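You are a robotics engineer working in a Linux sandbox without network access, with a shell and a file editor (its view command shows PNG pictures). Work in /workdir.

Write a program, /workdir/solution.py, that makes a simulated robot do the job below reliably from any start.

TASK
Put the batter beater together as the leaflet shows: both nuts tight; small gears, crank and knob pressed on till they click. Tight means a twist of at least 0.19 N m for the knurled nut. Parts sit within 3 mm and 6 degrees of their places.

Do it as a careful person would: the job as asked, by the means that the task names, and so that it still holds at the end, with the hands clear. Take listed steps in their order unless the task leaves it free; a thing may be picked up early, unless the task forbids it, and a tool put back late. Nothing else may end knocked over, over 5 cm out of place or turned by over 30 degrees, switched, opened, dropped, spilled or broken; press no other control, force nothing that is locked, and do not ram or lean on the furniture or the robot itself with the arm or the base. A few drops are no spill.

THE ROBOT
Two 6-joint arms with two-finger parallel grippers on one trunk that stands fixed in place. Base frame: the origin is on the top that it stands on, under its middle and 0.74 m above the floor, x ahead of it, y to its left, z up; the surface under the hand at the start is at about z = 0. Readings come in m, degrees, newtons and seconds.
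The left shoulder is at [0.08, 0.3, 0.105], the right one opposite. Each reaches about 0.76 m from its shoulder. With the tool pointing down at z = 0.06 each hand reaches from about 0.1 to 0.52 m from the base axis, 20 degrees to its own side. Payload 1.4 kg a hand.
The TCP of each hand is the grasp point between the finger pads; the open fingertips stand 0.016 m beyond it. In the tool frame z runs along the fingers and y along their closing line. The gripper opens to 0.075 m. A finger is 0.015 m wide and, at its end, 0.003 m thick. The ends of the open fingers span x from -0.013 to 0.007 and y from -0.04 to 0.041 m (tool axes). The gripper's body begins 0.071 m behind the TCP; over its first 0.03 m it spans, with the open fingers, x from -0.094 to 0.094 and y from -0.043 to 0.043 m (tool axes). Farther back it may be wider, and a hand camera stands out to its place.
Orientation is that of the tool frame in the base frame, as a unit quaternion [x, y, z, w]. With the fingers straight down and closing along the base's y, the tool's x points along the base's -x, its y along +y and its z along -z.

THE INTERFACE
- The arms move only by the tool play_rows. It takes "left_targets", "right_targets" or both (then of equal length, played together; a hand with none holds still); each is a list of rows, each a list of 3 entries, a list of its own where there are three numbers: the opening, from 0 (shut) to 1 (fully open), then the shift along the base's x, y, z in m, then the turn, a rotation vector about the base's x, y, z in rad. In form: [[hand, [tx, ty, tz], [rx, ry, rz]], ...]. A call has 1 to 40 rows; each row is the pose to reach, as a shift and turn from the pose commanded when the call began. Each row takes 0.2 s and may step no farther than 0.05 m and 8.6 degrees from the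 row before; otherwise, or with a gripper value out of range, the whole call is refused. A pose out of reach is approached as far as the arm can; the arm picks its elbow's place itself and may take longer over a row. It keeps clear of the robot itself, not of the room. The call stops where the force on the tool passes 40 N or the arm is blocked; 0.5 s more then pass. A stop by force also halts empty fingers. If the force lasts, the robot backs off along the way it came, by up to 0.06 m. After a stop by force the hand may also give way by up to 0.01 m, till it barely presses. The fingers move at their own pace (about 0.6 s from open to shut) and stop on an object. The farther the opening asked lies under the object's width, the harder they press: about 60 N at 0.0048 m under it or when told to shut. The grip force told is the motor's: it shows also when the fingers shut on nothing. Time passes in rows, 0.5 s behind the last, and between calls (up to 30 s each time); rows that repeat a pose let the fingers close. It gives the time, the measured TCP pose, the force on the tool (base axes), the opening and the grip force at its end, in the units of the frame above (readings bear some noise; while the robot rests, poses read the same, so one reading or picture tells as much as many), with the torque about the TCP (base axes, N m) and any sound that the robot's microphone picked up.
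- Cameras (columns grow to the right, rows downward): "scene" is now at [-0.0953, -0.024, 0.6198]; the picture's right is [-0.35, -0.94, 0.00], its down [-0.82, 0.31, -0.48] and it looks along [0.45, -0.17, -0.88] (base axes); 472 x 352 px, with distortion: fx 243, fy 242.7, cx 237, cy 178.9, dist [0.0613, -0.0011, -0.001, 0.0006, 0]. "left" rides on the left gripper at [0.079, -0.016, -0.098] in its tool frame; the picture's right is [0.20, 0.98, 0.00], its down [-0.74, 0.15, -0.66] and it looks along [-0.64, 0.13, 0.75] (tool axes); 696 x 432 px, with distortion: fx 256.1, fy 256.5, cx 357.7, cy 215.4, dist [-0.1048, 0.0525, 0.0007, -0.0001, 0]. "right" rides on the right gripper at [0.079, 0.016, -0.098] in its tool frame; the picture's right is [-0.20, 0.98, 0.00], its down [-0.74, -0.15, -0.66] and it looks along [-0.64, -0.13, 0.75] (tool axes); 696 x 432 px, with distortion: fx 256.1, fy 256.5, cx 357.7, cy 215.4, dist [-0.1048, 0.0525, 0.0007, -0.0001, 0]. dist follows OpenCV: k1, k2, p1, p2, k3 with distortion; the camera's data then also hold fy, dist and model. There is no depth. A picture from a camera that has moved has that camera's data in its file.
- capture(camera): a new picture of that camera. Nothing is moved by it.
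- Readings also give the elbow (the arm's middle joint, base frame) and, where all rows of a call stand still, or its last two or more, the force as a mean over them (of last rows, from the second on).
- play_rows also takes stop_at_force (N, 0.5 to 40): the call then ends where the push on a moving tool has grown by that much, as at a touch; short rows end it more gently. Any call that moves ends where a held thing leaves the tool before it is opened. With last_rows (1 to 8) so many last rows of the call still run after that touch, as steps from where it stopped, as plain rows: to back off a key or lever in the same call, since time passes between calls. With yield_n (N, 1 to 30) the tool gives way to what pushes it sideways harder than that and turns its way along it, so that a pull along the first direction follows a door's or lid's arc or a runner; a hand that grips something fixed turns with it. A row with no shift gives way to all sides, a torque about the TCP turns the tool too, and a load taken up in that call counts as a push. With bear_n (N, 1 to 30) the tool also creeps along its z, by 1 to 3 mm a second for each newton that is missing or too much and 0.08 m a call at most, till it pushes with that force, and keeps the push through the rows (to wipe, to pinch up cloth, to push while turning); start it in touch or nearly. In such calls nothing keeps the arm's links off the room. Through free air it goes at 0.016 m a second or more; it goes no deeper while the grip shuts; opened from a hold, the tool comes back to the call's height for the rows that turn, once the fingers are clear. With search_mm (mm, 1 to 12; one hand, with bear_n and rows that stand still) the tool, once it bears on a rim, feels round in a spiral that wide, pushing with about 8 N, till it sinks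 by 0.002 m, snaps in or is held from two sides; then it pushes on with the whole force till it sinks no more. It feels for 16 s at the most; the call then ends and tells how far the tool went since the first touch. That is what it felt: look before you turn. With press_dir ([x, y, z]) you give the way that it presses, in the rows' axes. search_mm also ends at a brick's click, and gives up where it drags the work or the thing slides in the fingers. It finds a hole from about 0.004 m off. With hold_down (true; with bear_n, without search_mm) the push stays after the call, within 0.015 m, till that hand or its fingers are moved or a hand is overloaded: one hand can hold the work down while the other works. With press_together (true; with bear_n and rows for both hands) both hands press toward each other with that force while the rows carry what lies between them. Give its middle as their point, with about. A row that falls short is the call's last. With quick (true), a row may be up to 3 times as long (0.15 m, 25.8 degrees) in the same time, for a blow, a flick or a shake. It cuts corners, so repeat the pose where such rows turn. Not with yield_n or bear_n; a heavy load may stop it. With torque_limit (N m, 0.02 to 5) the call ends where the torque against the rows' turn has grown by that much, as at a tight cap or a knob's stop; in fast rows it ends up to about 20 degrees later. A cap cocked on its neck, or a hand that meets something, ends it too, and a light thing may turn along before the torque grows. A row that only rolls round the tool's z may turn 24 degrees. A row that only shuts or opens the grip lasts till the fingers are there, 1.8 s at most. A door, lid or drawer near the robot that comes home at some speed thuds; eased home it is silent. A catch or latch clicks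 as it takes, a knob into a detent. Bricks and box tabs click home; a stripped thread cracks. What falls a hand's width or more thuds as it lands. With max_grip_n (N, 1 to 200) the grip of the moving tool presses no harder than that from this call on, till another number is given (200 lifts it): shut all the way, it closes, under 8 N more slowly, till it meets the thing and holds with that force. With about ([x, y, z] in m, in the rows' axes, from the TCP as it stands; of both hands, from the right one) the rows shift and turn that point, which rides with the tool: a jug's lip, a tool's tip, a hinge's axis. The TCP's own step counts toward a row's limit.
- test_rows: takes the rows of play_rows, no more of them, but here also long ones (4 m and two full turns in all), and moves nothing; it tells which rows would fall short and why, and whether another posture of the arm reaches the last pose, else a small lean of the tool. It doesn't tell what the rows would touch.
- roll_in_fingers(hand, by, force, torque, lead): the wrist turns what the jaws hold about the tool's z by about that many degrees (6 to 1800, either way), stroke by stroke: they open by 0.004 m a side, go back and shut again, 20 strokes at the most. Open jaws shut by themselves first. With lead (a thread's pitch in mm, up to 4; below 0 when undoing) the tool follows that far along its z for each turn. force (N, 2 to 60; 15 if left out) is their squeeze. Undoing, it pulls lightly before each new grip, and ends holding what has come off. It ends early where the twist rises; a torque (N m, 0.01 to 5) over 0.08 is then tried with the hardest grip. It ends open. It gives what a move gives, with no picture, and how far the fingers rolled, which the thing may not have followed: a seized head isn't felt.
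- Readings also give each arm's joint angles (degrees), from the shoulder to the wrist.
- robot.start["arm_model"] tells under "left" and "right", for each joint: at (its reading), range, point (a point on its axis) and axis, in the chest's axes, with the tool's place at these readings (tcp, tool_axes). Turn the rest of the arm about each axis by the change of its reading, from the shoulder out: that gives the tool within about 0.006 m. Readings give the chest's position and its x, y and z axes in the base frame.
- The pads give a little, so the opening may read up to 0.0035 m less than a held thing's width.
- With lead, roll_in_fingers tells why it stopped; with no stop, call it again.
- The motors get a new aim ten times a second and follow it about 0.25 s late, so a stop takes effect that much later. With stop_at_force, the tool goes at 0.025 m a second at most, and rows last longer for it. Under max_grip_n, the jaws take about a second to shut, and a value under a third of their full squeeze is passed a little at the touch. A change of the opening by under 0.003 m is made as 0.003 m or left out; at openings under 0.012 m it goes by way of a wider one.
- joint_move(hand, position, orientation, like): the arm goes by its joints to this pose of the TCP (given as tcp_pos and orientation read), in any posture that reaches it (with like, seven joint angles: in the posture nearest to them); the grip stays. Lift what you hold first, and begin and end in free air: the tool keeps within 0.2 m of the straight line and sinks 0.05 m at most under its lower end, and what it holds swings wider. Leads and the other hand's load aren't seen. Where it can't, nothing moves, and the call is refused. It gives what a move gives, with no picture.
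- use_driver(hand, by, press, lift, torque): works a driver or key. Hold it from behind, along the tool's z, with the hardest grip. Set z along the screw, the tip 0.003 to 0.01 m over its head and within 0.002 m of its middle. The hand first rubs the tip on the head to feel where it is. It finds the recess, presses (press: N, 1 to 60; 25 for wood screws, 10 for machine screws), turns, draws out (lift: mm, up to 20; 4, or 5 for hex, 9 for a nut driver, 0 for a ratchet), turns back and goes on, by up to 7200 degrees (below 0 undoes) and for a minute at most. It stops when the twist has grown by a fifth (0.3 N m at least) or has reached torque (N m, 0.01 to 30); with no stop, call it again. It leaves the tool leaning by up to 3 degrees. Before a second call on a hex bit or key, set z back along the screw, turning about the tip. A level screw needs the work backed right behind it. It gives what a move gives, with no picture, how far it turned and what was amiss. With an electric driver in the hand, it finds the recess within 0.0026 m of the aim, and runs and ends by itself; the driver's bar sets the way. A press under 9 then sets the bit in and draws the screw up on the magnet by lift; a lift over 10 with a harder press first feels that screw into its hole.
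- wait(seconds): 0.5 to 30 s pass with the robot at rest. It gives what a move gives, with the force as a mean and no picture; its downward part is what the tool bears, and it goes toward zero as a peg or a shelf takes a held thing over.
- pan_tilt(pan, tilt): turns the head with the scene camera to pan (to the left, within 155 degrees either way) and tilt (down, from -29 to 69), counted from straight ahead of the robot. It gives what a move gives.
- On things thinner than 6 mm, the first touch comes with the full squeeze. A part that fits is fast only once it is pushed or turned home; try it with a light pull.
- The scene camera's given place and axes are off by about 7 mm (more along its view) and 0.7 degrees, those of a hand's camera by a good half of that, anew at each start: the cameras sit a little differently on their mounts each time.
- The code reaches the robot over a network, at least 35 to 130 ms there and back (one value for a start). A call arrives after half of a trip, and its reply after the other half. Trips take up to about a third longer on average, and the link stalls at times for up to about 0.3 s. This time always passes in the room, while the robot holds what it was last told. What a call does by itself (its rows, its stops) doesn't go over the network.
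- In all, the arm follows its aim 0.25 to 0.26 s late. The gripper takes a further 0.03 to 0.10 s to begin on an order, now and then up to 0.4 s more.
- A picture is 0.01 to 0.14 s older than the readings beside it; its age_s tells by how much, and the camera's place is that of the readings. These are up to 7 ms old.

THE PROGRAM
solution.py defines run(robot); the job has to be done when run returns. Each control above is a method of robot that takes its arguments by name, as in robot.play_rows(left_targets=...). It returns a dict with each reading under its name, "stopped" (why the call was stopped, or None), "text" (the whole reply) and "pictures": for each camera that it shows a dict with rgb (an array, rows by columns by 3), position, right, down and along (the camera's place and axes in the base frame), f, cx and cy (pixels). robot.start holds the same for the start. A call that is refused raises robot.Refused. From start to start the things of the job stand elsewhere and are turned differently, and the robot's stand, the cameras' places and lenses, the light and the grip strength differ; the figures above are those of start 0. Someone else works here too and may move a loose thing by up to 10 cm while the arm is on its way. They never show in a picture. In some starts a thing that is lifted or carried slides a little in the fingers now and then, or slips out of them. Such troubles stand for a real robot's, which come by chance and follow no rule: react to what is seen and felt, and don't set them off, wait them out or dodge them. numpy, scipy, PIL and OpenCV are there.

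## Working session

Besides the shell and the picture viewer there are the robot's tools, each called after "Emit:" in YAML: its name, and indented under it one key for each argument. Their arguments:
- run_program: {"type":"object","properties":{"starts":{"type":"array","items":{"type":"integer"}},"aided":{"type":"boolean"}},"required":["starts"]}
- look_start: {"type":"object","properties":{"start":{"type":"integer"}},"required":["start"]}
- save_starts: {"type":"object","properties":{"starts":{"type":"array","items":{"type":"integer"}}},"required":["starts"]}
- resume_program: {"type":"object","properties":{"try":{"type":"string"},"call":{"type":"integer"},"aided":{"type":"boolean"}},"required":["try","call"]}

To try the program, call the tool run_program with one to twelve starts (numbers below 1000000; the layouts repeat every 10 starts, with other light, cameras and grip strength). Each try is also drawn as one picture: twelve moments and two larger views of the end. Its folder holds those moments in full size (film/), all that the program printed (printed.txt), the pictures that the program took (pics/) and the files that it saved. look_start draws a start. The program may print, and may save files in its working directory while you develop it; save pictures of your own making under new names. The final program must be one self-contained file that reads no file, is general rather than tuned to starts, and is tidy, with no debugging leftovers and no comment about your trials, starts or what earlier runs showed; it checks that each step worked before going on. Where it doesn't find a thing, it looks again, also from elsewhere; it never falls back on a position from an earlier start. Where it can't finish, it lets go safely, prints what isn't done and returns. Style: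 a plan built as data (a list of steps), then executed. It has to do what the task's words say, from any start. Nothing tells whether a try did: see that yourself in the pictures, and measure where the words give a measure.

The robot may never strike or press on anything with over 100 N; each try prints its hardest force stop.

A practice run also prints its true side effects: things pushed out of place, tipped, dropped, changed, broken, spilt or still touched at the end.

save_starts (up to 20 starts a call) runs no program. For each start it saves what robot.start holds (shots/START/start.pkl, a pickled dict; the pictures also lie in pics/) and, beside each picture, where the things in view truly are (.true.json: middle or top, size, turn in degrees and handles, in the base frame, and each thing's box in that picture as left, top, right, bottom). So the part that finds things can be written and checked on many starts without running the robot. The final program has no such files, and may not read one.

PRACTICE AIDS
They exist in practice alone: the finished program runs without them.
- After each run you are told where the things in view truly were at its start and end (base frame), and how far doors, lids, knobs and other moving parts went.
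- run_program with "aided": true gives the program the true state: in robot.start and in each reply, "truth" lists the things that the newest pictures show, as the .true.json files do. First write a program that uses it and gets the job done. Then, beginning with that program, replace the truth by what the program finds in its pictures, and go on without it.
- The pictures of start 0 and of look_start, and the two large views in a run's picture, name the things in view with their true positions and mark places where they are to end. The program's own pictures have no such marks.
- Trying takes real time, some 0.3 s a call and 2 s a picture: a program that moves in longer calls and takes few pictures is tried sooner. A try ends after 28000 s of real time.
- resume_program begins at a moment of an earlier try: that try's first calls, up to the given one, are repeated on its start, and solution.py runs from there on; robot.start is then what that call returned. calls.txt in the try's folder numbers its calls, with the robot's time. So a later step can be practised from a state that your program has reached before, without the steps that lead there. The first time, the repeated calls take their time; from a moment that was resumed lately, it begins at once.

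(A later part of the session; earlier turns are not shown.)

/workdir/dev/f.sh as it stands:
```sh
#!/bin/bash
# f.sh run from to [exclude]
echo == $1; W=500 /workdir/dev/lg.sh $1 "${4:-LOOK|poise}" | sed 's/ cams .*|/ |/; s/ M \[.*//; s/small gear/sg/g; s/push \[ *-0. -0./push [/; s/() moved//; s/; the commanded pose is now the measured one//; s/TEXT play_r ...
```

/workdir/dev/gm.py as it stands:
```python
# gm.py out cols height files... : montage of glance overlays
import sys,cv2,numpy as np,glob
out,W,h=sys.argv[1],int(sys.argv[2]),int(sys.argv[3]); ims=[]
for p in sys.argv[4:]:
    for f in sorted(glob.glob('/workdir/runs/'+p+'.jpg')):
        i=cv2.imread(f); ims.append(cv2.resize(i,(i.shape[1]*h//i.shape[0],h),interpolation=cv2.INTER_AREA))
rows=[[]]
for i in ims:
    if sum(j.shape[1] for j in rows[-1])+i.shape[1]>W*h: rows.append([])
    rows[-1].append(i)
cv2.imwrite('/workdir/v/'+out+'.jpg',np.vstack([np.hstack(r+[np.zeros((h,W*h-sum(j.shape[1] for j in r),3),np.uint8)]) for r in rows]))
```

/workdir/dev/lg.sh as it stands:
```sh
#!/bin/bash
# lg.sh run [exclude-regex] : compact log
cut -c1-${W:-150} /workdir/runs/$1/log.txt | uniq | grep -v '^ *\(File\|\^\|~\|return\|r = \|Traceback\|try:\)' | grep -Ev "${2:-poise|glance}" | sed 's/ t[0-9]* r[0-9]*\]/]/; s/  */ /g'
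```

```bash
cd /workdir && C=190 dev/f.sh 028_start39 100 133 | head -50; C=190 dev/f.sh 028_start35 342 382 | head -50; python3 dev/gm.py a 2 350 028_start39/g0132_beater 028_start35/g0381_beater 028_start39/$(ls runs/028_start39 | grep -E 'g01[12].*_beater.jpg' | tail -1 | sed s/.jpg//) 028_start35/$(ls runs/028_start35 | grep -E 'g03[67].*_beater.jpg' | tail -1 | sed s/.jpg//)
```

```text
== 028_start39
[100] glance beater 1.66 moved [ 0.8 -1. 0.1] [ 0.2 -0.2 0. ] | 
[103] dip 1x left -0.3 dq [-0.35 1.96 0.14 0.03 0.01 -0. ]
[104] took gap 10.6 N 58.2 off [-0.8 -0. 0. ] [-0.1 -0.1 -0.2]
[106] glance beater 1.56 moved [-0.1 -0. -0.3] [ 0.1 -0.3 -0. ] | 
[113] glance beater 1.10 moved [ 1.6 -0.2 -1.4] [ 0.6 4.5 -0.2] | sta0.74 pot1.27
[113] glance beater 1.06 moved [-4.6 0.5 4.8] [-1. -1.7 -0.4] | sta0.74 pot1.20
[113] glance beater 1.03 moved [-1.8 0.1 0.5] [-1.2 -4.7 -0.4] | sta0.74 pot1.21
[118] glance beater 0.96 moved [-0.5 0. 0.3] [-0. 0.4 0. ] | sta0.78 pot1.25
[118] glance beater 1.04 moved [-4. 0.3 -1.6] [ -1.8 -11.3 1.1] | sta0.78 pot1.24
[118] glance beater 1.03 moved [-3.9 0.3 -1.6] [ -1.4 -10.7 2.7] | sta0.78 pot1.24
[122] glance beater 0.99 moved [0.3 0.1 0.3] [-0.6 -0.9 0.3] | sta0.80 pot1.19
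[122] glance beater 1.06 moved [-3.7 0.3 -1.6] [ -1.8 -11.4 0.9] | sta0.80 pot1.18
[122] glance beater 1.07 moved [-3.8 0.5 3.1] [-1. -9.8 2.8] | sta0.80 pot1.18
[124] dip 1x left 0.1 dq [-0.13 3.43 0.03 -0.55 0.2 0. ]
[124] height 47.1 of 55.0 [-2.4 -1. 47.1] [ 1. -0.1 -0.3]
[125] height 27.8 of 55.0 [-2. -4. 27.8] [-0.8 0.5 0.1]
[126] height 7.5 of 55.0 [-3.2 -5.4 7.4] [-0.8 0.5 0.2]
[127] height 2.0 of 55.0 [-4.1 -6.6 2. ] [-1.8 0.5 -0.5]
[128] push [ -2.]  [-0.1 0.1 -0.3] F [1.5, -0.2, 1.0]
[132] glance beater 0.77 moved [-2.9 -0.4 1.4] [ 1.8 -0. 0. ] | sta0.79 pot1.31
[132] CHECK first beater True [-2.9 -0.4 1.4] [ 1.8 -0. -0. ] stand[322, 138, 82]y-93.0t0 beater[336, 165, 77]y-48.0t0 beater[240, -160, 65]y-12.0t0
[132] SAVED first beater
[132] STEP second beater
[132] TAKE beater left p30 w11.7 c0.2 at [ 248.5 -157.9 64.9] up 1.00
== 028_start35
[342] TRUTH [('wire beater', [184, -120, 77], 0), ('wire beater', [295, 114, 15], 103)]
[342] STEP second beater
[342] TAKE beater left p70 w11.7 c2.4 at [300.9 111.5 15.1] up -0.22
[346] glance beater 1.05 moved [-3.6 0.5 -0. ] [-0. 0. 0.4] | 
[346] glance beater 1.05 moved [-5.4 0.3 -0.1] [-0.1 0. 0.4] | 
[346] glance beater 1.05 moved [-5.9 0.2 -0.1] [-0.1 0. 0.4] | 
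[350] dip 1x left -0.1 dq [-0.04 2.06 -0.13 0.1 -0.09 -0. ]
[351] took gap 10.7 N 49.7 off [ 0.8 0.1 -0.3] [ 0.2 -0. 0. ]
[353] glance beater 1.40 moved [-3.8 0.7 3.8] [-0. -3.5 0.3] | 
[360] glance beater 0.68 moved [ 1.6 -0.3 1.3] [0. 0.3 0.6] | sta0.85 pot1.07 bea1.24
[360] glance beater 0.79 moved [ 0.2 -0.1 5.1] [0.3 3.4 0.5] | sta0.86 pot1.09 bea1.26
[360] glance beater 0.69 moved [ 1.3 -0.1 2.9] [2.6 1.4 1.7] | sta0.86 pot1.09 bea1.26
[365] glance beater 0.74 moved [-0.4 0. 0.9] [ 0. 0.8 -0. ] | sta0.87 pot1.07 bea1.18
[365] glance beater 0.79 moved [-4.5 0.1 2.5] [-0.7 3.1 -0.5] | sta0.87 pot1.08 bea1.18
[365] glance beater 0.70 moved [-0.1 -0. 1.8] [ 0.1 -0.3 0.3] | sta0.87 pot1.08 bea1.17
[370] glance beater 0.76 moved [-1.6 0. 1.4] [ 0. 2.3 -0.1] | sta0.84 pot1.11 bea1.14
[370] glance beater 0.96 moved [3.2 0.9 4.6] [-8.7 2.1 -3.6] | sta0.85 pot1.12 bea1.14
[370] glance beater 0.87 moved [5. 0.3 1.8] [-11.2 -1.1 -4.6] | sta0.86 pot1.12 bea1.14
[373] dip 1x left 0.5 dq [ 0.14 1.98 -0.03 -0.06 -0.03 0.01]
[373] height 47.5 of 55.0 [-0.1 -0.6 47.5] [-0.8 -0.4 0.2]
[374] height 25.2 of 55.0 [ 0.4 0.6 25.2] [-0.3 -0. 0. ]
[375] height 3.6 of 55.0 [1.5 0.7 3.6] [-0. -0.1 -0.2]
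[376] height -3.6 of 55.0 [-0.5 0.9 -3.6] [0.1 0.1 0.1]
[377] push [ -2.]  [-0.3 0.5 -0.5] F [-0.9, 1.1, 0.9]
[381] glance beater 0.73 moved [ 1.8 -2.4 -0.5] [-2.4 -0.3 0. ] | sta0.93 pot1.26 bea1.10
[381] CHECK second beater True [ 1.8 -2.4 -0.5] [-2.4 -0.3 0. ] stand[216, -121, 82]y-2.0t0 beater[184, -120, 77]y-92.0t0 beater[241, -113, 77]y-161.0t0
[381] SAVED second beater
[381] STEP bridge
[381] TAKE bridge right p20 w44.0 c2.2 at [312.2 37.6 11. ] up 1.00
```

View /workdir/v/a.jpg

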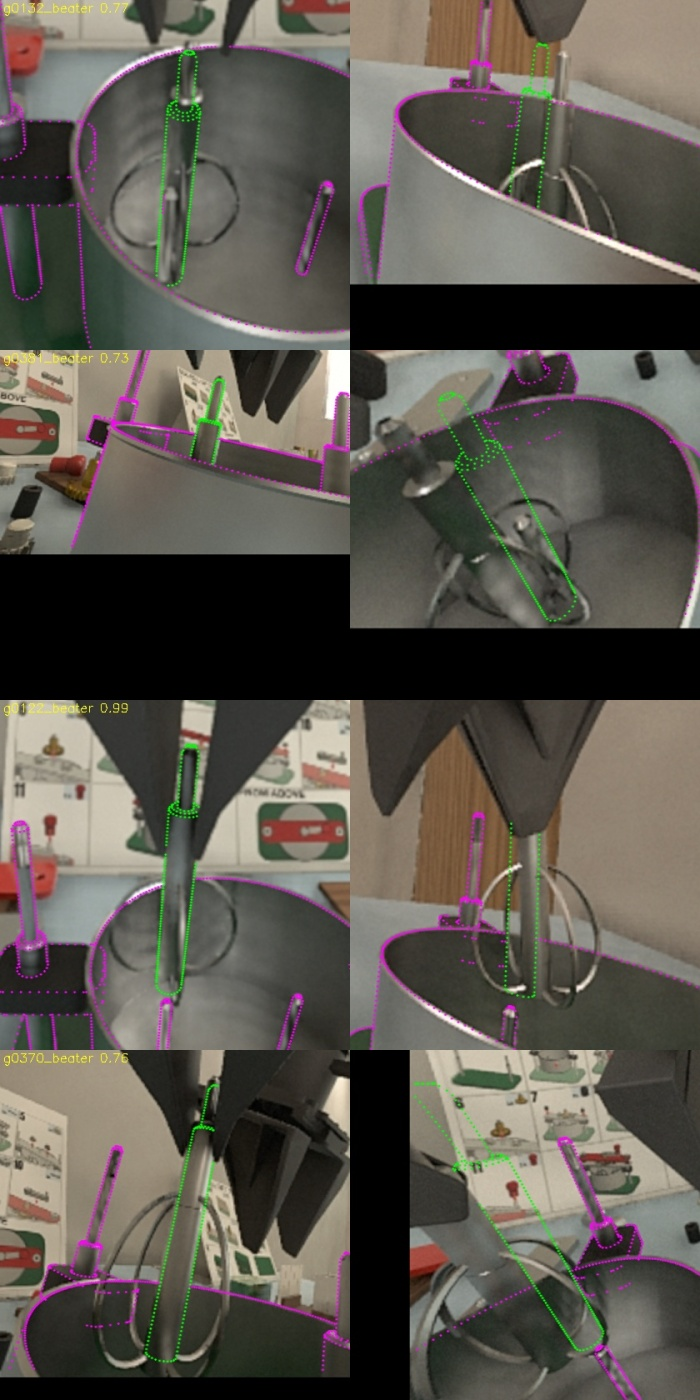

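```bash
cd /workdir && wc -l src/*.py && cat src/k_job.py
```

```text
    93 src/a_geometry.py
   257 src/b1_solids.py
    80 src/b2_shapes.py
   152 src/c_kinematics.py
   254 src/d_vision.py
   139 src/e_calibration.py
   224 src/f_robot.py
   187 src/g_room.py
   223 src/h_finding.py
   220 src/i_planning.py
   118 src/j_looking.py
   492 src/k_job.py
    46 src/l_plan.py
  2485 total


# ---------------------------------------------------------------- doing the job

SURVEY = ((45, 31, 60, 80, 57, -108), (72, -40, 129, 83, 54, -99), (41, 6, 77, 76, 2, -107), (-51, -18, 97, 74, 20, -81),
          (61, 3, 66, 83, -5, 95), (4, -22, 126, 17, -59, 107), (-50, 35, 55, 66, -51, 108), (-28, 14, 78, 85, -60, 76),
          (-62, 0, 100, 71, -48, 101), (-67, -23, 106, 84, -19, 111), (-47, -19, 102, 83, -27, 19))
FEELING = [np.array([(0, 0, -6), (0, 0, -8)] + [(x, y, -7) for x, y in offsets]) * MM
           for offsets in ([], [(3, 0), (-3, 0), (0, 3), (0, -3)], [(4, 4), (-4, -4), (-4, 4), (4, -4)])]
LOOKOUTS = ((0.2, 0.05), (0.42, 0.05), (0.45, 0.28), (0.42, 0.48), (0.22, 0.45), (0.3, 0.25))
RING = carry(turns(2, np.arange(8) * np.pi / 4), X)
THREAD, PITCH = 7 * MM, 1 * MM
HOME, FAST = 2.2 * MM, 3.2 * MM
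TIGHT = 0.36
HARDEST = 200
TRIES, SEARCHES = 7, 9


class NoWay(Trouble):
    """An arm cannot get to where it is wanted."""


class Lost(Trouble):
    """A thing is not where it was thought to be."""

    def __init__(self, thing):
        super().__init__(f"the {thing.kind} is not where it was")
        self.thing = thing


class Job:
    """Carries out the steps of a plan.

    built holds the parts that are done, by their steps' names; threaded is a part that is on its pins but not yet home,
    and wound how far it has been screwed down at most; lost are the things that have to be looked for again.
    """

    def __init__(self, robot):
        self.rig = Rig(robot)
        self.room, self.arms = Room(self.rig), list(self.rig.arms.values())
        self.built, self.threaded, self.wound = {}, None, 0
        self.lost, self.searches = [], 0

    # ---- moving

    def go(self, arm, *goals):
        """Takes an arm to the first of some joint vectors to which there is a way."""
        space = self.room.space(arm)
        for space.extra, goal in itertools.product((space.extra, 0.02, 0.04), goals):
            path = space.way(goal)
            if path is not None and arm.follows(path):
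                return arm.move(path)
        raise NoWay(f"the {arm.hand} arm finds no way")

    def park(self, *arms):
        for arm in sorted(arms, key=lambda arm: -arm.tool[2, 3]):
            if np.abs(arm.q - arm.mirrored(PARKED)).max() > 5 * DEG:
                self.go(arm, arm.mirrored(PARKED))

    # ---- finding things

    def survey(self):
        """Looks round with all cameras, calibrates the arms and finds the things."""
        rig, room, pictures = self.rig, self.room, []
        for arm in self.arms:
            arm.move([arm.q - 28 * DEG * SHOULDER])
        self.park(*self.arms)
        for arm in self.arms:
            for degrees in SURVEY:
                path = room.space(arm).way(arm.mirrored(degrees))
                if path is not None:
                    arm.move(path)
                    pictures.append(rig.capture(arm.hand))
            self.park(arm)
        pictures += self.head_pictures()
        room.unseen, room.far_side = 0, 0.72
        calibration = Calibration(rig.chains, pictures)
        calibration.by_landmarks()
        Search(room, pictures).find(["stand"])
        if not room.lacks("stand"):
            calibration.level_by(room.first("stand"))
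        for kinds in (LARGE, SMALL, SMALL):
            if any(map(room.lacks, kinds)):
                Search(room, pictures).find(kinds)
                calibration.by_things(room.things)
        room.clutter = Search(room, pictures).clutter(calibration.landmarks.points([picture.pose for picture in pictures]))

    def head_pictures(self):
        for pan, tilt in ((-28, 58), (28, 58), (0, 55)):
            self.rig.call("pan_tilt", pan=pan, tilt=tilt)
            yield self.rig.capture("scene")

    def look_for(self, kinds, near=()):
        """Looks for missing things from new viewpoints: closely round some places, and over the whole table."""
        room, pictures = self.room, []
        self.park(*self.arms)
        room.unseen = max(SHAPES[kind].height for kind in kinds) + (0.05 if "stand" in kinds else 0)
        try:
            for arm in self.arms:
                spots = [((x, arm.chain.side * y, 0), 0.3) for x, y in LOOKOUTS] + [(place, 0.19) for place in near] * 3
                for number, (spot, distance) in enumerate(spots):
                    eyes = [picture.pose[:3, 3] for picture in pictures[-1 - number % 2:]]
                    views = viewpoints(room.space(arm), spot * (X + Y) + 0.4 * distance * RING, [], eyes, (distance, distance + 0.12), (45, 85))
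                    with contextlib.suppress(NoWay):
                        self.go(arm, *views[:3])
                        pictures.append(self.rig.capture(arm.hand))
                self.park(arm)
        finally:
            room.unseen = 0
        for some in (LARGE, SMALL):
            Search(room, pictures).find([kind for kind in some if kind in kinds])

    def find_things(self, needed):
        """Finds again what was lost, and makes sure of the stand and of a loose thing of the kind that is needed."""
        room = self.room
        room.things = [thing for thing in room.things if thing not in self.lost]
        room.missed += [copy.copy(thing) for thing in self.lost]
        for look in range(3):
            kinds = list(filter(room.lacks, LOOKS))
            urgent = room.lacks("stand") or not room.loose(needed)
            if kinds and self.searches < SEARCHES and (urgent or not look and (self.lost or not self.built)):
                self.searches += 1
                self.look_for(kinds, [thing.middle for thing in self.lost])
        self.lost = []
        for kind in ("stand", needed):
            if not room.loose(kind):
                raise Trouble(f"no {kind} was found")
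        self.built["stand"] = room.first("stand")

    def watch(self, watcher, step, rise):
        """Brings an arm's camera to where it sees a step's pins at some height, also past what the other arm holds."""
        arm, seat = self.rig.other(watcher), self.seat(step)
        tips = carry(shift(rise * Z) @ seat, step.holes)
        points = (tips[:, None, None] + 0.009 * RING[:, None] + np.array([-0.009, 0.004])[:, None] * Z).reshape(-1, 3)
        solids = [moved_solids(other.shape.solids, other.pose) for other in self.built.values()]
        solids.append(moved_solids(gripper(arm.gap).solids, arm.tool))
        space = self.room.space(watcher)
        if arm.load:
            solids.append(moved_solids(arm.load.shape.solids, arm.tool @ arm.load.grip))
            sweep = arm.chain.reach(np.array([shift(height * Z) @ seat @ inv(arm.load.grip) for height in (0, step.travel + 0.03)]))
            for q in sweep[slack(sweep) > 0]:
                space.keep_from(q)
        near = 0.09 + 0.6 * np.ptp(tips, axis=0).max()
        self.go(watcher, *viewpoints(space, points, solids, [arm.eye], (near, near + 0.18), (12, 70))[:6])

    def seat(self, step):
        return self.built[step.on].pose @ step.seat

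    def glance(self, pictures, focus):
        """Some pictures, fitted to the beater as far as it is built."""
        glance = Glance(self.rig, pictures, focus)
        glance.add_built(list(self.built.values()))
        return glance

    def pictures(self, *arms):
        return [self.rig.capture(arm.hand) for arm in arms]

    def held(self, arm, glance, doubt):
        """Finds in a glance how a part lies in the fingers; looks wider if it seems to have slid."""
        thing = arm.load
        if not arm.holds():
            raise Lost(thing)
        clearness, fit = glance.best(thing, [(handicap, functools.partial(Glance.add_held, arm=arm, doubt=doubt))
                                             for doubt, handicap in ((doubt, 0), (5, 0.15), (10, 0.27))])
        if clearness < 0.2:
            raise Lost(thing)
        thing.grip = inv(arm.tool) @ fit.where(thing, arm)
        return fit

    def sight(self, arm, step):
        """Looks at a held part and its pins; gives its seat as the arm has to take it."""
        glance = self.glance(self.pictures(*self.arms), carry(arm.tool @ arm.load.grip, step.holes))
        glance = self.held(arm, glance, 1.5)
        if max(glance.clearness(thing) for thing in self.built.values() if thing.kind in LARGE) < 0.45:
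            raise Lost(self.built["stand"]) if len(self.built) == 1 and not self.threaded else Trouble("the beater does not show")
        if step.on == "crank" and glance.clearness(self.built["crank"]) < 0.5:
            raise Trouble("the crank does not show")
        glance.update(self.built.values())
        return glance.where(self.built[step.on], arm) @ step.seat

    def gauge(self, step, pictures, heights, play):
        """Finds the threaded part near one of some heights above its seat; gives its true height and the glance."""
        thing, base = self.threaded, self.built[step.on]

        def add(fit, height):
            fit.add_seated(thing, base, step.seat @ shift(height * Z), np.array([MM, MM, 2.5 * MM, DEG, DEG, DEG]) * play)
            fit.swing(thing)

        glance = self.glance(pictures, carry(self.seat(step), step.holes))
        clearness, fit = glance.best(thing, [(0, functools.partial(add, height=height)) for height in heights])
        offset = (inv(fit.where(base) @ step.seat) @ fit.where(thing))[:3, 3]
        if clearness < 0.5 or np.linalg.norm(offset[:2]) > 4 * MM or offset[2] < -4 * MM:
            raise Lost(thing)
        fit.update([thing, *self.built.values()])
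        return offset[2], fit

    def is_home(self, step):
        """Whether the threaded part is down on its seat; looks from other sides too if it does not show."""
        thing = self.threaded
        heights = np.arange(0, np.clip(thing.pose[2, 3] - self.seat(step)[2, 3], 0, step.travel) + 4 * MM, 7 * MM)
        for watcher in (None, *self.arms):
            with contextlib.suppress(Lost, NoWay):
                if watcher:
                    self.watch(watcher, step, thing.shape.height)
                    heights = np.arange(0, step.travel, 7 * MM)
                return self.gauge(step, self.pictures(*self.arms), heights, 1.4)[0] < (FAST if step.fastening else HOME)
        self.threaded = None
        raise Lost(thing)

    # ---- handling parts

    def go_over(self, arm, thing):
        """Brings a hand over a thing and looks at it, again if it lay aside; gives its pose as the arm has to take it."""
        for _ in range(3):
            self.go(arm, arm.chain.reach(shift(ABOVE * Z) @ thing.pose @ arm.grasp.pose))
            expected = carry(thing.pose, arm.grasp.place)
            glance = Glance(self.rig, self.pictures(arm), [expected])
            if thing is self.threaded:
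                glance.add_built(list(self.built.values()))
            clearness, glance = glance.best(thing, [(handicap, functools.partial(Glance.add_lying, thing=thing, doubt=doubt * MM))
                                                    for doubt, handicap in ((2, 0), (5, 0.05), (11, 0.15))])
            if clearness < 0.57:
                raise Lost(thing)
            thing.pose = glance.where(thing)
            if np.linalg.norm(carry(thing.pose, arm.grasp.place) - expected) < 7 * MM:
                break
        return glance.where(thing, arm)

    def take(self, way, thing):
        """Goes over a thing, looks at it and shuts the fingers on it."""
        arm, grasp = way.arm, way.grasp
        self.park(self.rig.other(arm))
        thing.pose, arm.grasp = thing.pose @ way.relabel, grasp
        space = self.room.space(arm, [thing], parked=True)
        q = arm.chain.solve(thing.pose @ grasp.pose)[None]
        gaps = grasp.span + np.array([14, 11, 8, 6]) * MM
        spare = np.array([space.margins(q, gap)[1, 0] for gap in gaps])
        arm.set_gap(min(gaps[spare >= min(spare[-1], 4 * MM) - 0.5 * MM][0], WIDEST))
        pose = self.go_over(arm, thing)
        arm.line(shift(1.5 * HOVER * Z) @ pose @ grasp.pose)
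        arm.poise(pose @ grasp.pose, grasp.touch[None], 1.2 * MM)
        if arm.dip(grasp.touch, carry(pose @ grasp.pose, grasp.touch)[2], 3) > 3.5 * MM:
            arm.line(shift(ABOVE * Z) @ arm.tool)
            raise Trouble(f"the fingers met something on their way to the {thing.kind}")
        arm.set_gap(0, max_grip_n=HARDEST)
        grip = inv(arm.tool) @ pose
        if not arm.holds():
            arm.set_gap(max(grasp.span, arm.gap) + 8 * MM)
            arm.line(shift(ABOVE * Z) @ arm.tool)
            raise Lost(thing)
        thing.grip = shift((grasp.touch - carry(grip @ grasp.pose, grasp.touch)) * Y) @ grip
        arm.load, arm.bias = thing, np.zeros(6)

    def lift(self, arm):
        """Lifts what an arm has taken, and looks how it lies in the fingers."""
        arm.line(shift(ABOVE * Z) @ arm.tool)
        self.held(arm, Glance(self.rig, self.pictures(arm), carry(arm.tool, [arm.grasp.touch])), 2)

    def let_go(self, arm):
        """Takes the strain off an arm, opens its fingers and lifts it clear."""
        thing = arm.load
        with contextlib.suppress(Trouble):
            arm.push(arm.grasp.touch, -2 * Z)
        arm.load, arm.bias, thing.grip, thing.pose = None, np.zeros(6), None, arm.tool @ thing.grip
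        arm.set_gap(max(arm.grasp.span, arm.gap) + 9 * MM)
        arm.line(shift(ABOVE * Z) @ arm.tool)

    def put_down(self, arm, pose):
        thing = arm.load
        self.go(arm, arm.chain.reach(shift(ABOVE * Z) @ pose @ inv(thing.grip)))
        arm.line(shift(4 * MM * Z) @ pose @ inv(thing.grip))
        arm.line(shift(-2.5 * MM * Z) @ pose @ inv(thing.grip), 2 * MM)
        self.let_go(arm)
        thing.pose = pose

    def free_hands(self):
        """Leaves a threaded part on its pins and puts any other back where it was; notes one that has slipped out."""
        for arm in (arm for arm in self.arms if arm.load):
            thing = arm.load
            if thing is self.threaded:
                self.let_go(arm)
            elif arm.holds():
                with contextlib.suppress(Trouble):
                    arm.line(shift(0.02 * Z) @ arm.tool)
                self.put_down(arm, thing.pose)
            else:
                self.lost = list({*self.lost, thing})
                with contextlib.suppress(Trouble):
                    self.let_go(arm)

    def fetch(self, step):
        """Takes up the part for a step in a grasp that suits its seat, putting it down in between if need be."""
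        base, loose = self.built[step.on], self.room.loose(step.kind)
        things = [thing for thing in loose if np.linalg.norm(thing.middle - self.seat(step)[:3, 3]) < 0.02] or loose
        for _ in range(4):
            options = [(plan_carry(self.room, thing, step, base.pose @ seat), thing, seat) for thing in things for seat in step.seats]
            way, thing, step.seat = min(options, key=lambda option: option[0].cost)
            if np.isinf(way.cost):
                break
            self.take(way, thing)
            self.lift(way.arm)
            if way.last:
                return way.arm
            self.put_down(way.arm, way.end)
            things = [thing]
        raise Lost(thing)

    def retake(self, step):
        """Takes hold again of the part that is on its pins but not home."""
        way = plan_hold(self.room, self.threaded, step)
        if np.isinf(way.cost):
            raise Trouble(f"the {step.name} cannot be taken again")
        self.take(way, self.threaded)
        with contextlib.suppress(NoWay):
            self.watch(self.rig.other(way.arm), step, step.travel)
        return way.arm

    # ---- putting parts on

    def height(self, arm, step, seat):
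        """How far a held part's holes are above where they belong."""
        return np.max((carry(arm.tool @ arm.load.grip, step.holes) - carry(seat, step.holes))[:, 2])

    def astray(self, arm, step, seat):
        """How far a held part's holes are beside the lines of their pins."""
        return np.linalg.norm((carry(arm.tool @ arm.load.grip, step.holes) - carry(seat, step.holes))[:, :2], axis=1).max()

    def thread(self, arm, step):
        """Brings a held part's holes onto the tips of their pins; gives its seat as the arm has to take it."""
        thing, middle = arm.load, step.holes.mean(axis=0)
        over = shift((step.travel + 1.5 * HOVER) * Z)
        self.go(arm, arm.chain.reach(over @ self.seat(step) @ inv(thing.grip), carry(thing.grip, middle)))
        with contextlib.suppress(NoWay):
            self.watch(self.rig.other(arm), step, step.travel)
        for feeling in FEELING:
            for look in range(3):
                seat = self.sight(arm, step)
                pose, holes = shift((step.travel - 1 * MM) * Z) @ seat @ inv(thing.grip), carry(thing.grip, step.holes)
                if look and arm.miss(pose, holes) < 1.3 * MM:
                    break
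                arm.poise(pose, holes, 0.9 * MM)
            pivot = carry(thing.grip, middle)
            arm.dip(pivot, carry(seat, middle)[2] + step.travel - 8 * MM)
            for offset in feeling:
                if self.height(arm, step, seat) < step.travel - step.bite:
                    break
                arm.rub(shift(offset) @ pose, pivot)
            if self.height(arm, step, seat) < step.travel - step.bite and self.astray(arm, step, seat) < 4.5 * MM:
                return seat
            arm.line(over @ seat @ inv(thing.grip), pivot=pivot)
        raise Trouble(f"the {step.name} does not go onto its pins")

    def lower(self, arm, step, seat):
        """Slides a held part down its pins till it rests, and rubs it on where it catches."""
        grip, catches = arm.load.grip, 0
        pivot, height = carry(grip, step.holes.mean(axis=0)), self.height(arm, step, seat)
        while height > 2.5 * MM:
            aim = max(height - 22 * MM, -5 * MM)
            arm.line(shift(aim * Z) @ seat @ inv(grip), 5 * MM, pivot)
            height = self.height(arm, step, seat)
            while height > aim + 7.5 * MM:
                if catches == 6:
                    return
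                catches += 1
                depth = (5 if step.twist else 3 + 2.5 * catches) * MM
                arm.rub(shift((height - depth) * Z) @ seat @ inv(grip), pivot, step.twist * (-1) ** catches)
                height, before = self.height(arm, step, seat), height
                if height < before - 2.5 * MM:
                    break

    def press(self, arm, step, seat):
        """Presses a held part down harder and harder till it clicks."""
        hole = carry(arm.load.grip, step.holes[0])
        for force in range(5, 42, 3):
            arm.push(hole, -force * Z)
            if "snap" in self.rig.heard or "click" in self.rig.heard:
                return
            if arm.force > 33 or self.height(arm, step, seat) < -8 * MM or self.astray(arm, step, seat) > 9 * MM:
                break
        raise Trouble(f"the {step.name} does not click")

    def stroke(self, arm, seat):
        """The angles through which an arm can turn what it holds clockwise on a seat."""
        angles, space = np.arange(0, 211, 7.5) * DEG, self.room.space(arm, parked=True)
        poses = seat @ turns(2, -angles) @ arm.grasp.pose
        free = np.min([space.clearance(arm.chain.solve(shift(rise * Z) @ poses)) for rise in (0, THREAD)], axis=0) > 0
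        return angles[:max(np.argmin(np.r_[free[4:], False]) + 4, 5)]

    def screw(self, arm, step, seat):
        """Runs a nut down stroke by stroke, looking at it before each, and tightens it."""
        thing, grasp, snug = arm.load, arm.grasp, False
        height, before = min(self.height(arm, step, seat), THREAD), np.inf
        arm.line(shift((height - 1 * MM) * Z) @ seat @ inv(thing.grip), 5 * MM, grasp.touch)
        self.park(self.rig.other(arm))
        angles = self.stroke(arm, seat)
        for _ in range(int(2 * THREAD / PITCH * 2 * np.pi / angles[-1])):
            arm.set_gap(grasp.span + 11 * MM)
            path = arm.chain.reach(shift(height * Z) @ seat @ turns(2, -angles) @ grasp.pose, grasp.touch)
            arm.move(path[np.abs(path - arm.q).sum(axis=1).argmin()::-2], quick=True)
            height, glance = self.gauge(step, self.pictures(arm), [height], 0.5)
            if height < THREAD - self.wound - 3.5 * MM:
                self.let_go(arm)
                thing.pose, self.threaded = self.seat(step) @ thing.shape.overturn, None
                raise Trouble(f"the {step.name} slid past its thread, so it is upside down")
            seat = glance.where(self.built[step.on], arm) @ step.seat
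            poses = shift(height * Z) @ seat @ turns(2, -angles) @ grasp.pose
            arm.line(poses[0], pivot=grasp.touch)
            poses[:, 2, 3] -= np.minimum(angles / (30 * DEG), 1) * 2 * MM
            path, advance = arm.chain.reach(poses[1:], grasp.touch), PITCH * angles[-1] / (2 * np.pi)
            self.wound += advance
            if height < FAST and (snug or height > before - 0.1 * MM):
                if self.tighten(arm, path):
                    return
            else:
                snug = not self.run_down(arm, path)
            before, height = height, max(height - advance, 0)
        raise Trouble(f"the {step.name} does not get tight")

    def run_down(self, arm, path):
        """Turns a nut with a grip so light that it would slip before it did harm; tells whether it ran freely."""
        arm.set_gap(0, max_grip_n=15)
        try:
            arm.move(path, torque_limit=0.15)
        except Stopped:
            return False
        return arm.twist < 0.2

    def tighten(self, arm, path):
        """Turns a nut a little at a time with the hardest grip; tells whether the twist got high enough."""
        arm.set_gap(0, max_grip_n=HARDEST)
        twists = [0]
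        for q in path:
            arm.move([q])
            twists.append(arm.twist)
            if np.mean(twists[-2:]) > TIGHT:
                return True
        return False

    # ---- whole steps

    def fasten(self, arm, step, seat):
        {None: self.lower, "press": self.press, "screw": self.screw}[step.fastening](arm, step, seat)
        self.let_go(arm)

    def put_on(self, step):
        """Fetches a step's part and puts it on its pins; fastens it too if the grasp suits that, and tells whether it did."""
        arm, self.rig.heard = self.fetch(step), ""
        seat = self.thread(arm, step)
        self.threaded, self.wound = arm.load, 0
        if step.fastening == "press":
            arm.line(shift(1 * MM * Z) @ seat @ inv(arm.load.grip), 5 * MM, carry(arm.load.grip, step.holes[0]))
            suits = pressing_costs(arm.chain, arm.tool, arm.grasp.place, seat) <= 1
        else:
            suits = not step.fastening or self.stroke(arm, seat)[-1] > 65 * DEG
        if suits:
            self.fasten(arm, step, seat)
        else:
            self.let_go(arm)
        return suits

    def attempt(self, step):
        """One go at a step, from wherever the last one has left its part."""
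        if (self.threaded or not self.put_on(step)) and (not self.is_home(step) or step.fastening):
            arm = self.retake(step)
            self.fasten(arm, step, self.sight(arm, step))
        if not self.is_home(step):
            raise Trouble(f"the {step.name} is not down on its seat")
        thing, self.threaded = self.threaded, None
        thing.base, thing.seat, self.built[step.name] = self.built[step.on], step.seat, thing

    def do(self, step):
        """Tries a step till it is seen to be done."""
        for _ in range(TRIES):
            for arm in self.arms:
                arm.grasp = arm.load and arm.grasp
            try:
                self.free_hands()
                self.find_things(step.kind)
                return self.attempt(step)
            except (Trouble, ValueError) as trouble:
                print(f"{step.name}: {trouble}")
                if isinstance(trouble, Lost) and trouble.thing is not self.threaded:
                    self.lost = list({*self.lost, trouble.thing})
                for arm in (arm for arm in self.arms if arm.grasp):
                    PARTS[step.kind].distrust(arm.grasp)
        raise Trouble(f"the {step.name} could not be put on")

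    def finish(self):
        """Empties the hands and takes them away from the work."""
        for action in (self.free_hands, *(functools.partial(self.park, arm) for arm in self.arms * 2)):
            with contextlib.suppress(Trouble, ValueError):
                action()
```

```bash
cd /workdir && cat src/j_looking.py src/l_plan.py
```

```text
# ---------------------------------------------------------------- looking closely

SWING = 15 * DEG


class Glance(Fit):
    """Fresh pictures from the hands' cameras, fitted to a few things of which the place is about known."""

    def __init__(self, rig, pictures, focus):
        super().__init__()
        self.rig, self.focus = rig, cKDTree(focus)
        self.tools, self.unknowns, self.frames, self.numbers = {}, {}, {}, {}
        for picture in pictures:
            chain, first = rig.chains[picture.camera], len(self.x)
            errors = [[self.loose(3 * play, joint)] for joint, play in enumerate(PLAY)]
            tool = arm_frame(chain, picture.joints[picture.camera], errors) + [self.loose([0.7 * MM] * 3 + [0.1 * DEG] * 3)]
            self.tools[picture.camera], self.unknowns[picture] = tool, np.arange(first, len(self.x))
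            self.view(picture, tool + [chain.mount])

    def copy(self):
        twin = copy.copy(self)
        for name in ("x", "things", "frames", "unknowns", "numbers"):
            setattr(twin, name, getattr(self, name).copy())
        return twin

    def attention(self, points):
        return 0.15 + 1 / (1 + (self.focus.query(points)[0] / 0.035) ** 2)

    def add(self, thing, frame, about, spread):
        """Adds a thing whose frame may move by some spreads about a pose in it."""
        factor = self.loose(spread)
        self.frames[thing], self.unknowns[thing] = frame + [about, factor, inv(about)], factor[1]
        self.numbers[thing] = self.thing(thing.shape, self.frames[thing])

    def add_built(self, built):
        """Adds the beater as far as it is built, and sets each picture right by it."""
        stand = built[0]
        self.add(stand, [stand.pose], np.eye(4), [1.5 * MM, 1.5 * MM, 0.3 * MM, 0.1 * DEG, 0.1 * DEG, 0.7 * DEG])
        for thing in built[1:]:
            tilt = min(0.6 * MM / thing.shape.radius, 1.2 * DEG)
            self.add_seated(thing, thing.base, thing.seat, [0.4 * MM] * 3 + [tilt] * 3)
        views, rng = self.views, np.random.default_rng(0)
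        for view in views:
            self.views, unknowns = [view], self.unknowns[view[0]]
            for tries, width in ((1500, 1.5), (4500, 4)):
                if self.seek([self.numbers[thing] for thing in built], unknowns, rng, tries, width) > 0.2:
                    break
                self.x[unknowns] = 0
        self.views = views
        self.refine(None, (3,))
        self.swing(built[-1])

    def add_seated(self, thing, base, seat, spread):
        """Adds a thing that sits on the pins of another."""
        swing = 0 if thing.shape.is_round else SWING if thing.kind == "crank" else spread[5]
        self.add(thing, self.frames[base] + [seat], np.eye(4), [*spread[:5], swing])

    def swing(self, thing):
        """Turns a thing that is a seated crank to where it shows best, for it is free to swing."""
        if thing.kind == "crank":
            index, clearness = self.unknowns[thing][-1], {}
            for self.x[index] in self.x[index] + np.arange(-45, 46) * DEG / SWING:
                clearness[self.x[index]] = self.clearness(thing) - 0.1 * abs(self.x[index]) ** 0.5
            self.x[index] = max(clearness, key=clearness.get)

    def add_held(self, arm, doubt):
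        """Adds what an arm holds; it can slide and turn mainly between the fingers' faces, and most readily downward."""
        thing, grasp = arm.load, arm.grasp
        swing = doubt * min(1 * MM / thing.shape.radius + 0.7 * DEG, 1.6 * DEG)
        spreads = np.diag([0.7 * doubt * MM, 0.4 * MM, 0.7 * doubt * MM, swing / 2, swing, swing / 2])
        self.add(thing, self.tools[arm.hand] + [thing.grip], inv(thing.grip) @ shift(grasp.touch),
                 np.c_[spreads, np.r_[2.5 * MM * arm.tool[2, :3] * (X + Z), 0, 0, 0]])

    def add_lying(self, thing, doubt):
        """Adds a thing that lies about where it was seen before."""
        lever = max(thing.shape.radius, 0.015)
        swing = 0 if thing.shape.is_round and abs(thing.pose[2, 2]) > 0.99 else doubt / lever
        self.add(thing, [thing.pose], inv(thing.pose) @ shift(thing.middle), [doubt, doubt, 0.5 * MM] + [0.5 * MM / lever] * 2 + [swing])

    def locate(self, thing):
        """Fits everything, this thing with a wider search; tells how clearly it shows, with 1 as usual."""
        number, unknowns = self.numbers[thing], self.unknowns[thing]
        if thing.kind == "small gear":
            spin = self.loose(np.eye(6)[5] * 9 * DEG)
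            self.things[number], unknowns = (TOOTHED, self.frames[thing] + [spin], 1.0, None), np.r_[unknowns, spin[1]]
        self.seek([number], unknowns, np.random.default_rng(0))
        self.refine(None, (3, 2, 1.5))
        return self.clearness(thing)

    def best(self, thing, trials):
        """Locates a thing in several ways, each a handicap and a function that adds it; gives the best clearness and fit."""
        results = []
        for handicap, add in trials:
            fit = self.copy()
            add(fit)
            results.append((fit.locate(thing) - handicap, fit))
            if results[-1][0] > 1.15:
                break
        return max(results, key=lambda result: result[0])

    def clearness(self, thing):
        number = self.numbers[thing]
        support, mass = self.support(number)
        return support * mass / (mass + 8) / (TOOTHED_OUTLINE if self.things[number][0] is TOOTHED else LOOKS[thing.kind].outline)

    def update(self, things):
        """Hands the fitted poses to some things; the crank may have swung on its shaft."""
        for thing in things:
            thing.pose = self.where(thing)
            if thing.kind == "crank" and thing.base:
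                thing.seat = thing.seat @ turns(2, rotation_of(inv(self.where(thing.base) @ thing.seat) @ thing.pose)[2])

    def where(self, thing, arm=None):
        """A thing's pose; with an arm, as that arm has to take it in order to meet the thing."""
        pose = self.pose(self.frames[thing])
        return pose if arm is None else arm.tool @ inv(self.pose(self.tools[arm.hand])) @ pose


# ---------------------------------------------------------------- the plan

class Step:
    """One part to put on, in mm: what carries it, where its seat is on that, and how far it slides along its pins.

    holes are the points of the part that meet the pins' tips first; bearings are the ways in which it may point.
    """

    def __init__(self, name, kind, on, at, travel, holes=((0, 0, 0),), fastening=None, bite=4, twist=0, bearings=(0,)):
        self.name, self.kind, self.on, self.fastening = name, kind, on, fastening
        self.seats = shift(np.array(at) * MM) @ turns(2, np.array(bearings) * DEG)
        self.seat, self.holes = self.seats[0], np.array(holes) * MM
        self.travel, self.bite, self.twist = travel * MM, bite * MM, twist * DEG


PLAN = [
    Step("pot", "pot", "stand", (0, 0, 15.8), 80.8, [(*at, 67.7) for at in POSTS]),
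    Step("first beater", "beater", "pot", (*SHAFTS[0], 4), 55),
    Step("second beater", "beater", "pot", (*SHAFTS[1], 4), 55),
    Step("bridge", "bridge", "stand", (0, 0, 111.7), 52.6, [(*at, 0) for at in POSTS]),
    Step("first small gear", "small gear", "first beater", (0, 0, 100.5), 13.2, fastening="press"),
    Step("second small gear", "small gear", "second beater", (0, 0, 100.5), 13.2, fastening="press"),
    Step("drive gear", "drive gear", "bridge", (0, 0, 8), 14.5, bite=3, twist=20),
    Step("first sleeve", "sleeve", "stand", (*POSTS[0], 119.7), 44.6),
    Step("second sleeve", "sleeve", "stand", (*POSTS[1], 119.7), 44.6),
    Step("cover", "cover", "stand", (0, 0, 140.5), 23.8, [(*at, 0) for at in POSTS]),
    Step("first nut", "nut", "stand", (*POSTS[0], 147.9), 16.4, fastening="screw"),
    Step("second nut", "nut", "stand", (*POSTS[1], 147.9), 16.4, fastening="screw"),
    Step("crank", "crank", "drive gear", (0, 0, 35.8), 9.2, fastening="press", bite=3, bearings=(8, 188)),
    Step("knob", "knob", "crank", (*CRANK_PIN, 11.1), 18.7, fastening="press"),
]


def run(robot):
    job = Job(robot)
    try:
        job.survey()
        for step in PLAN:
            job.do(step)
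    except (Trouble, ValueError) as trouble:
        print(f"Stopping: {trouble}.")
    job.finish()
    undone = [step.name for step in PLAN if step.name not in job.built]
    print(f"Not done: {', '.join(undone)}." if undone else "The batter beater is put together.")
```

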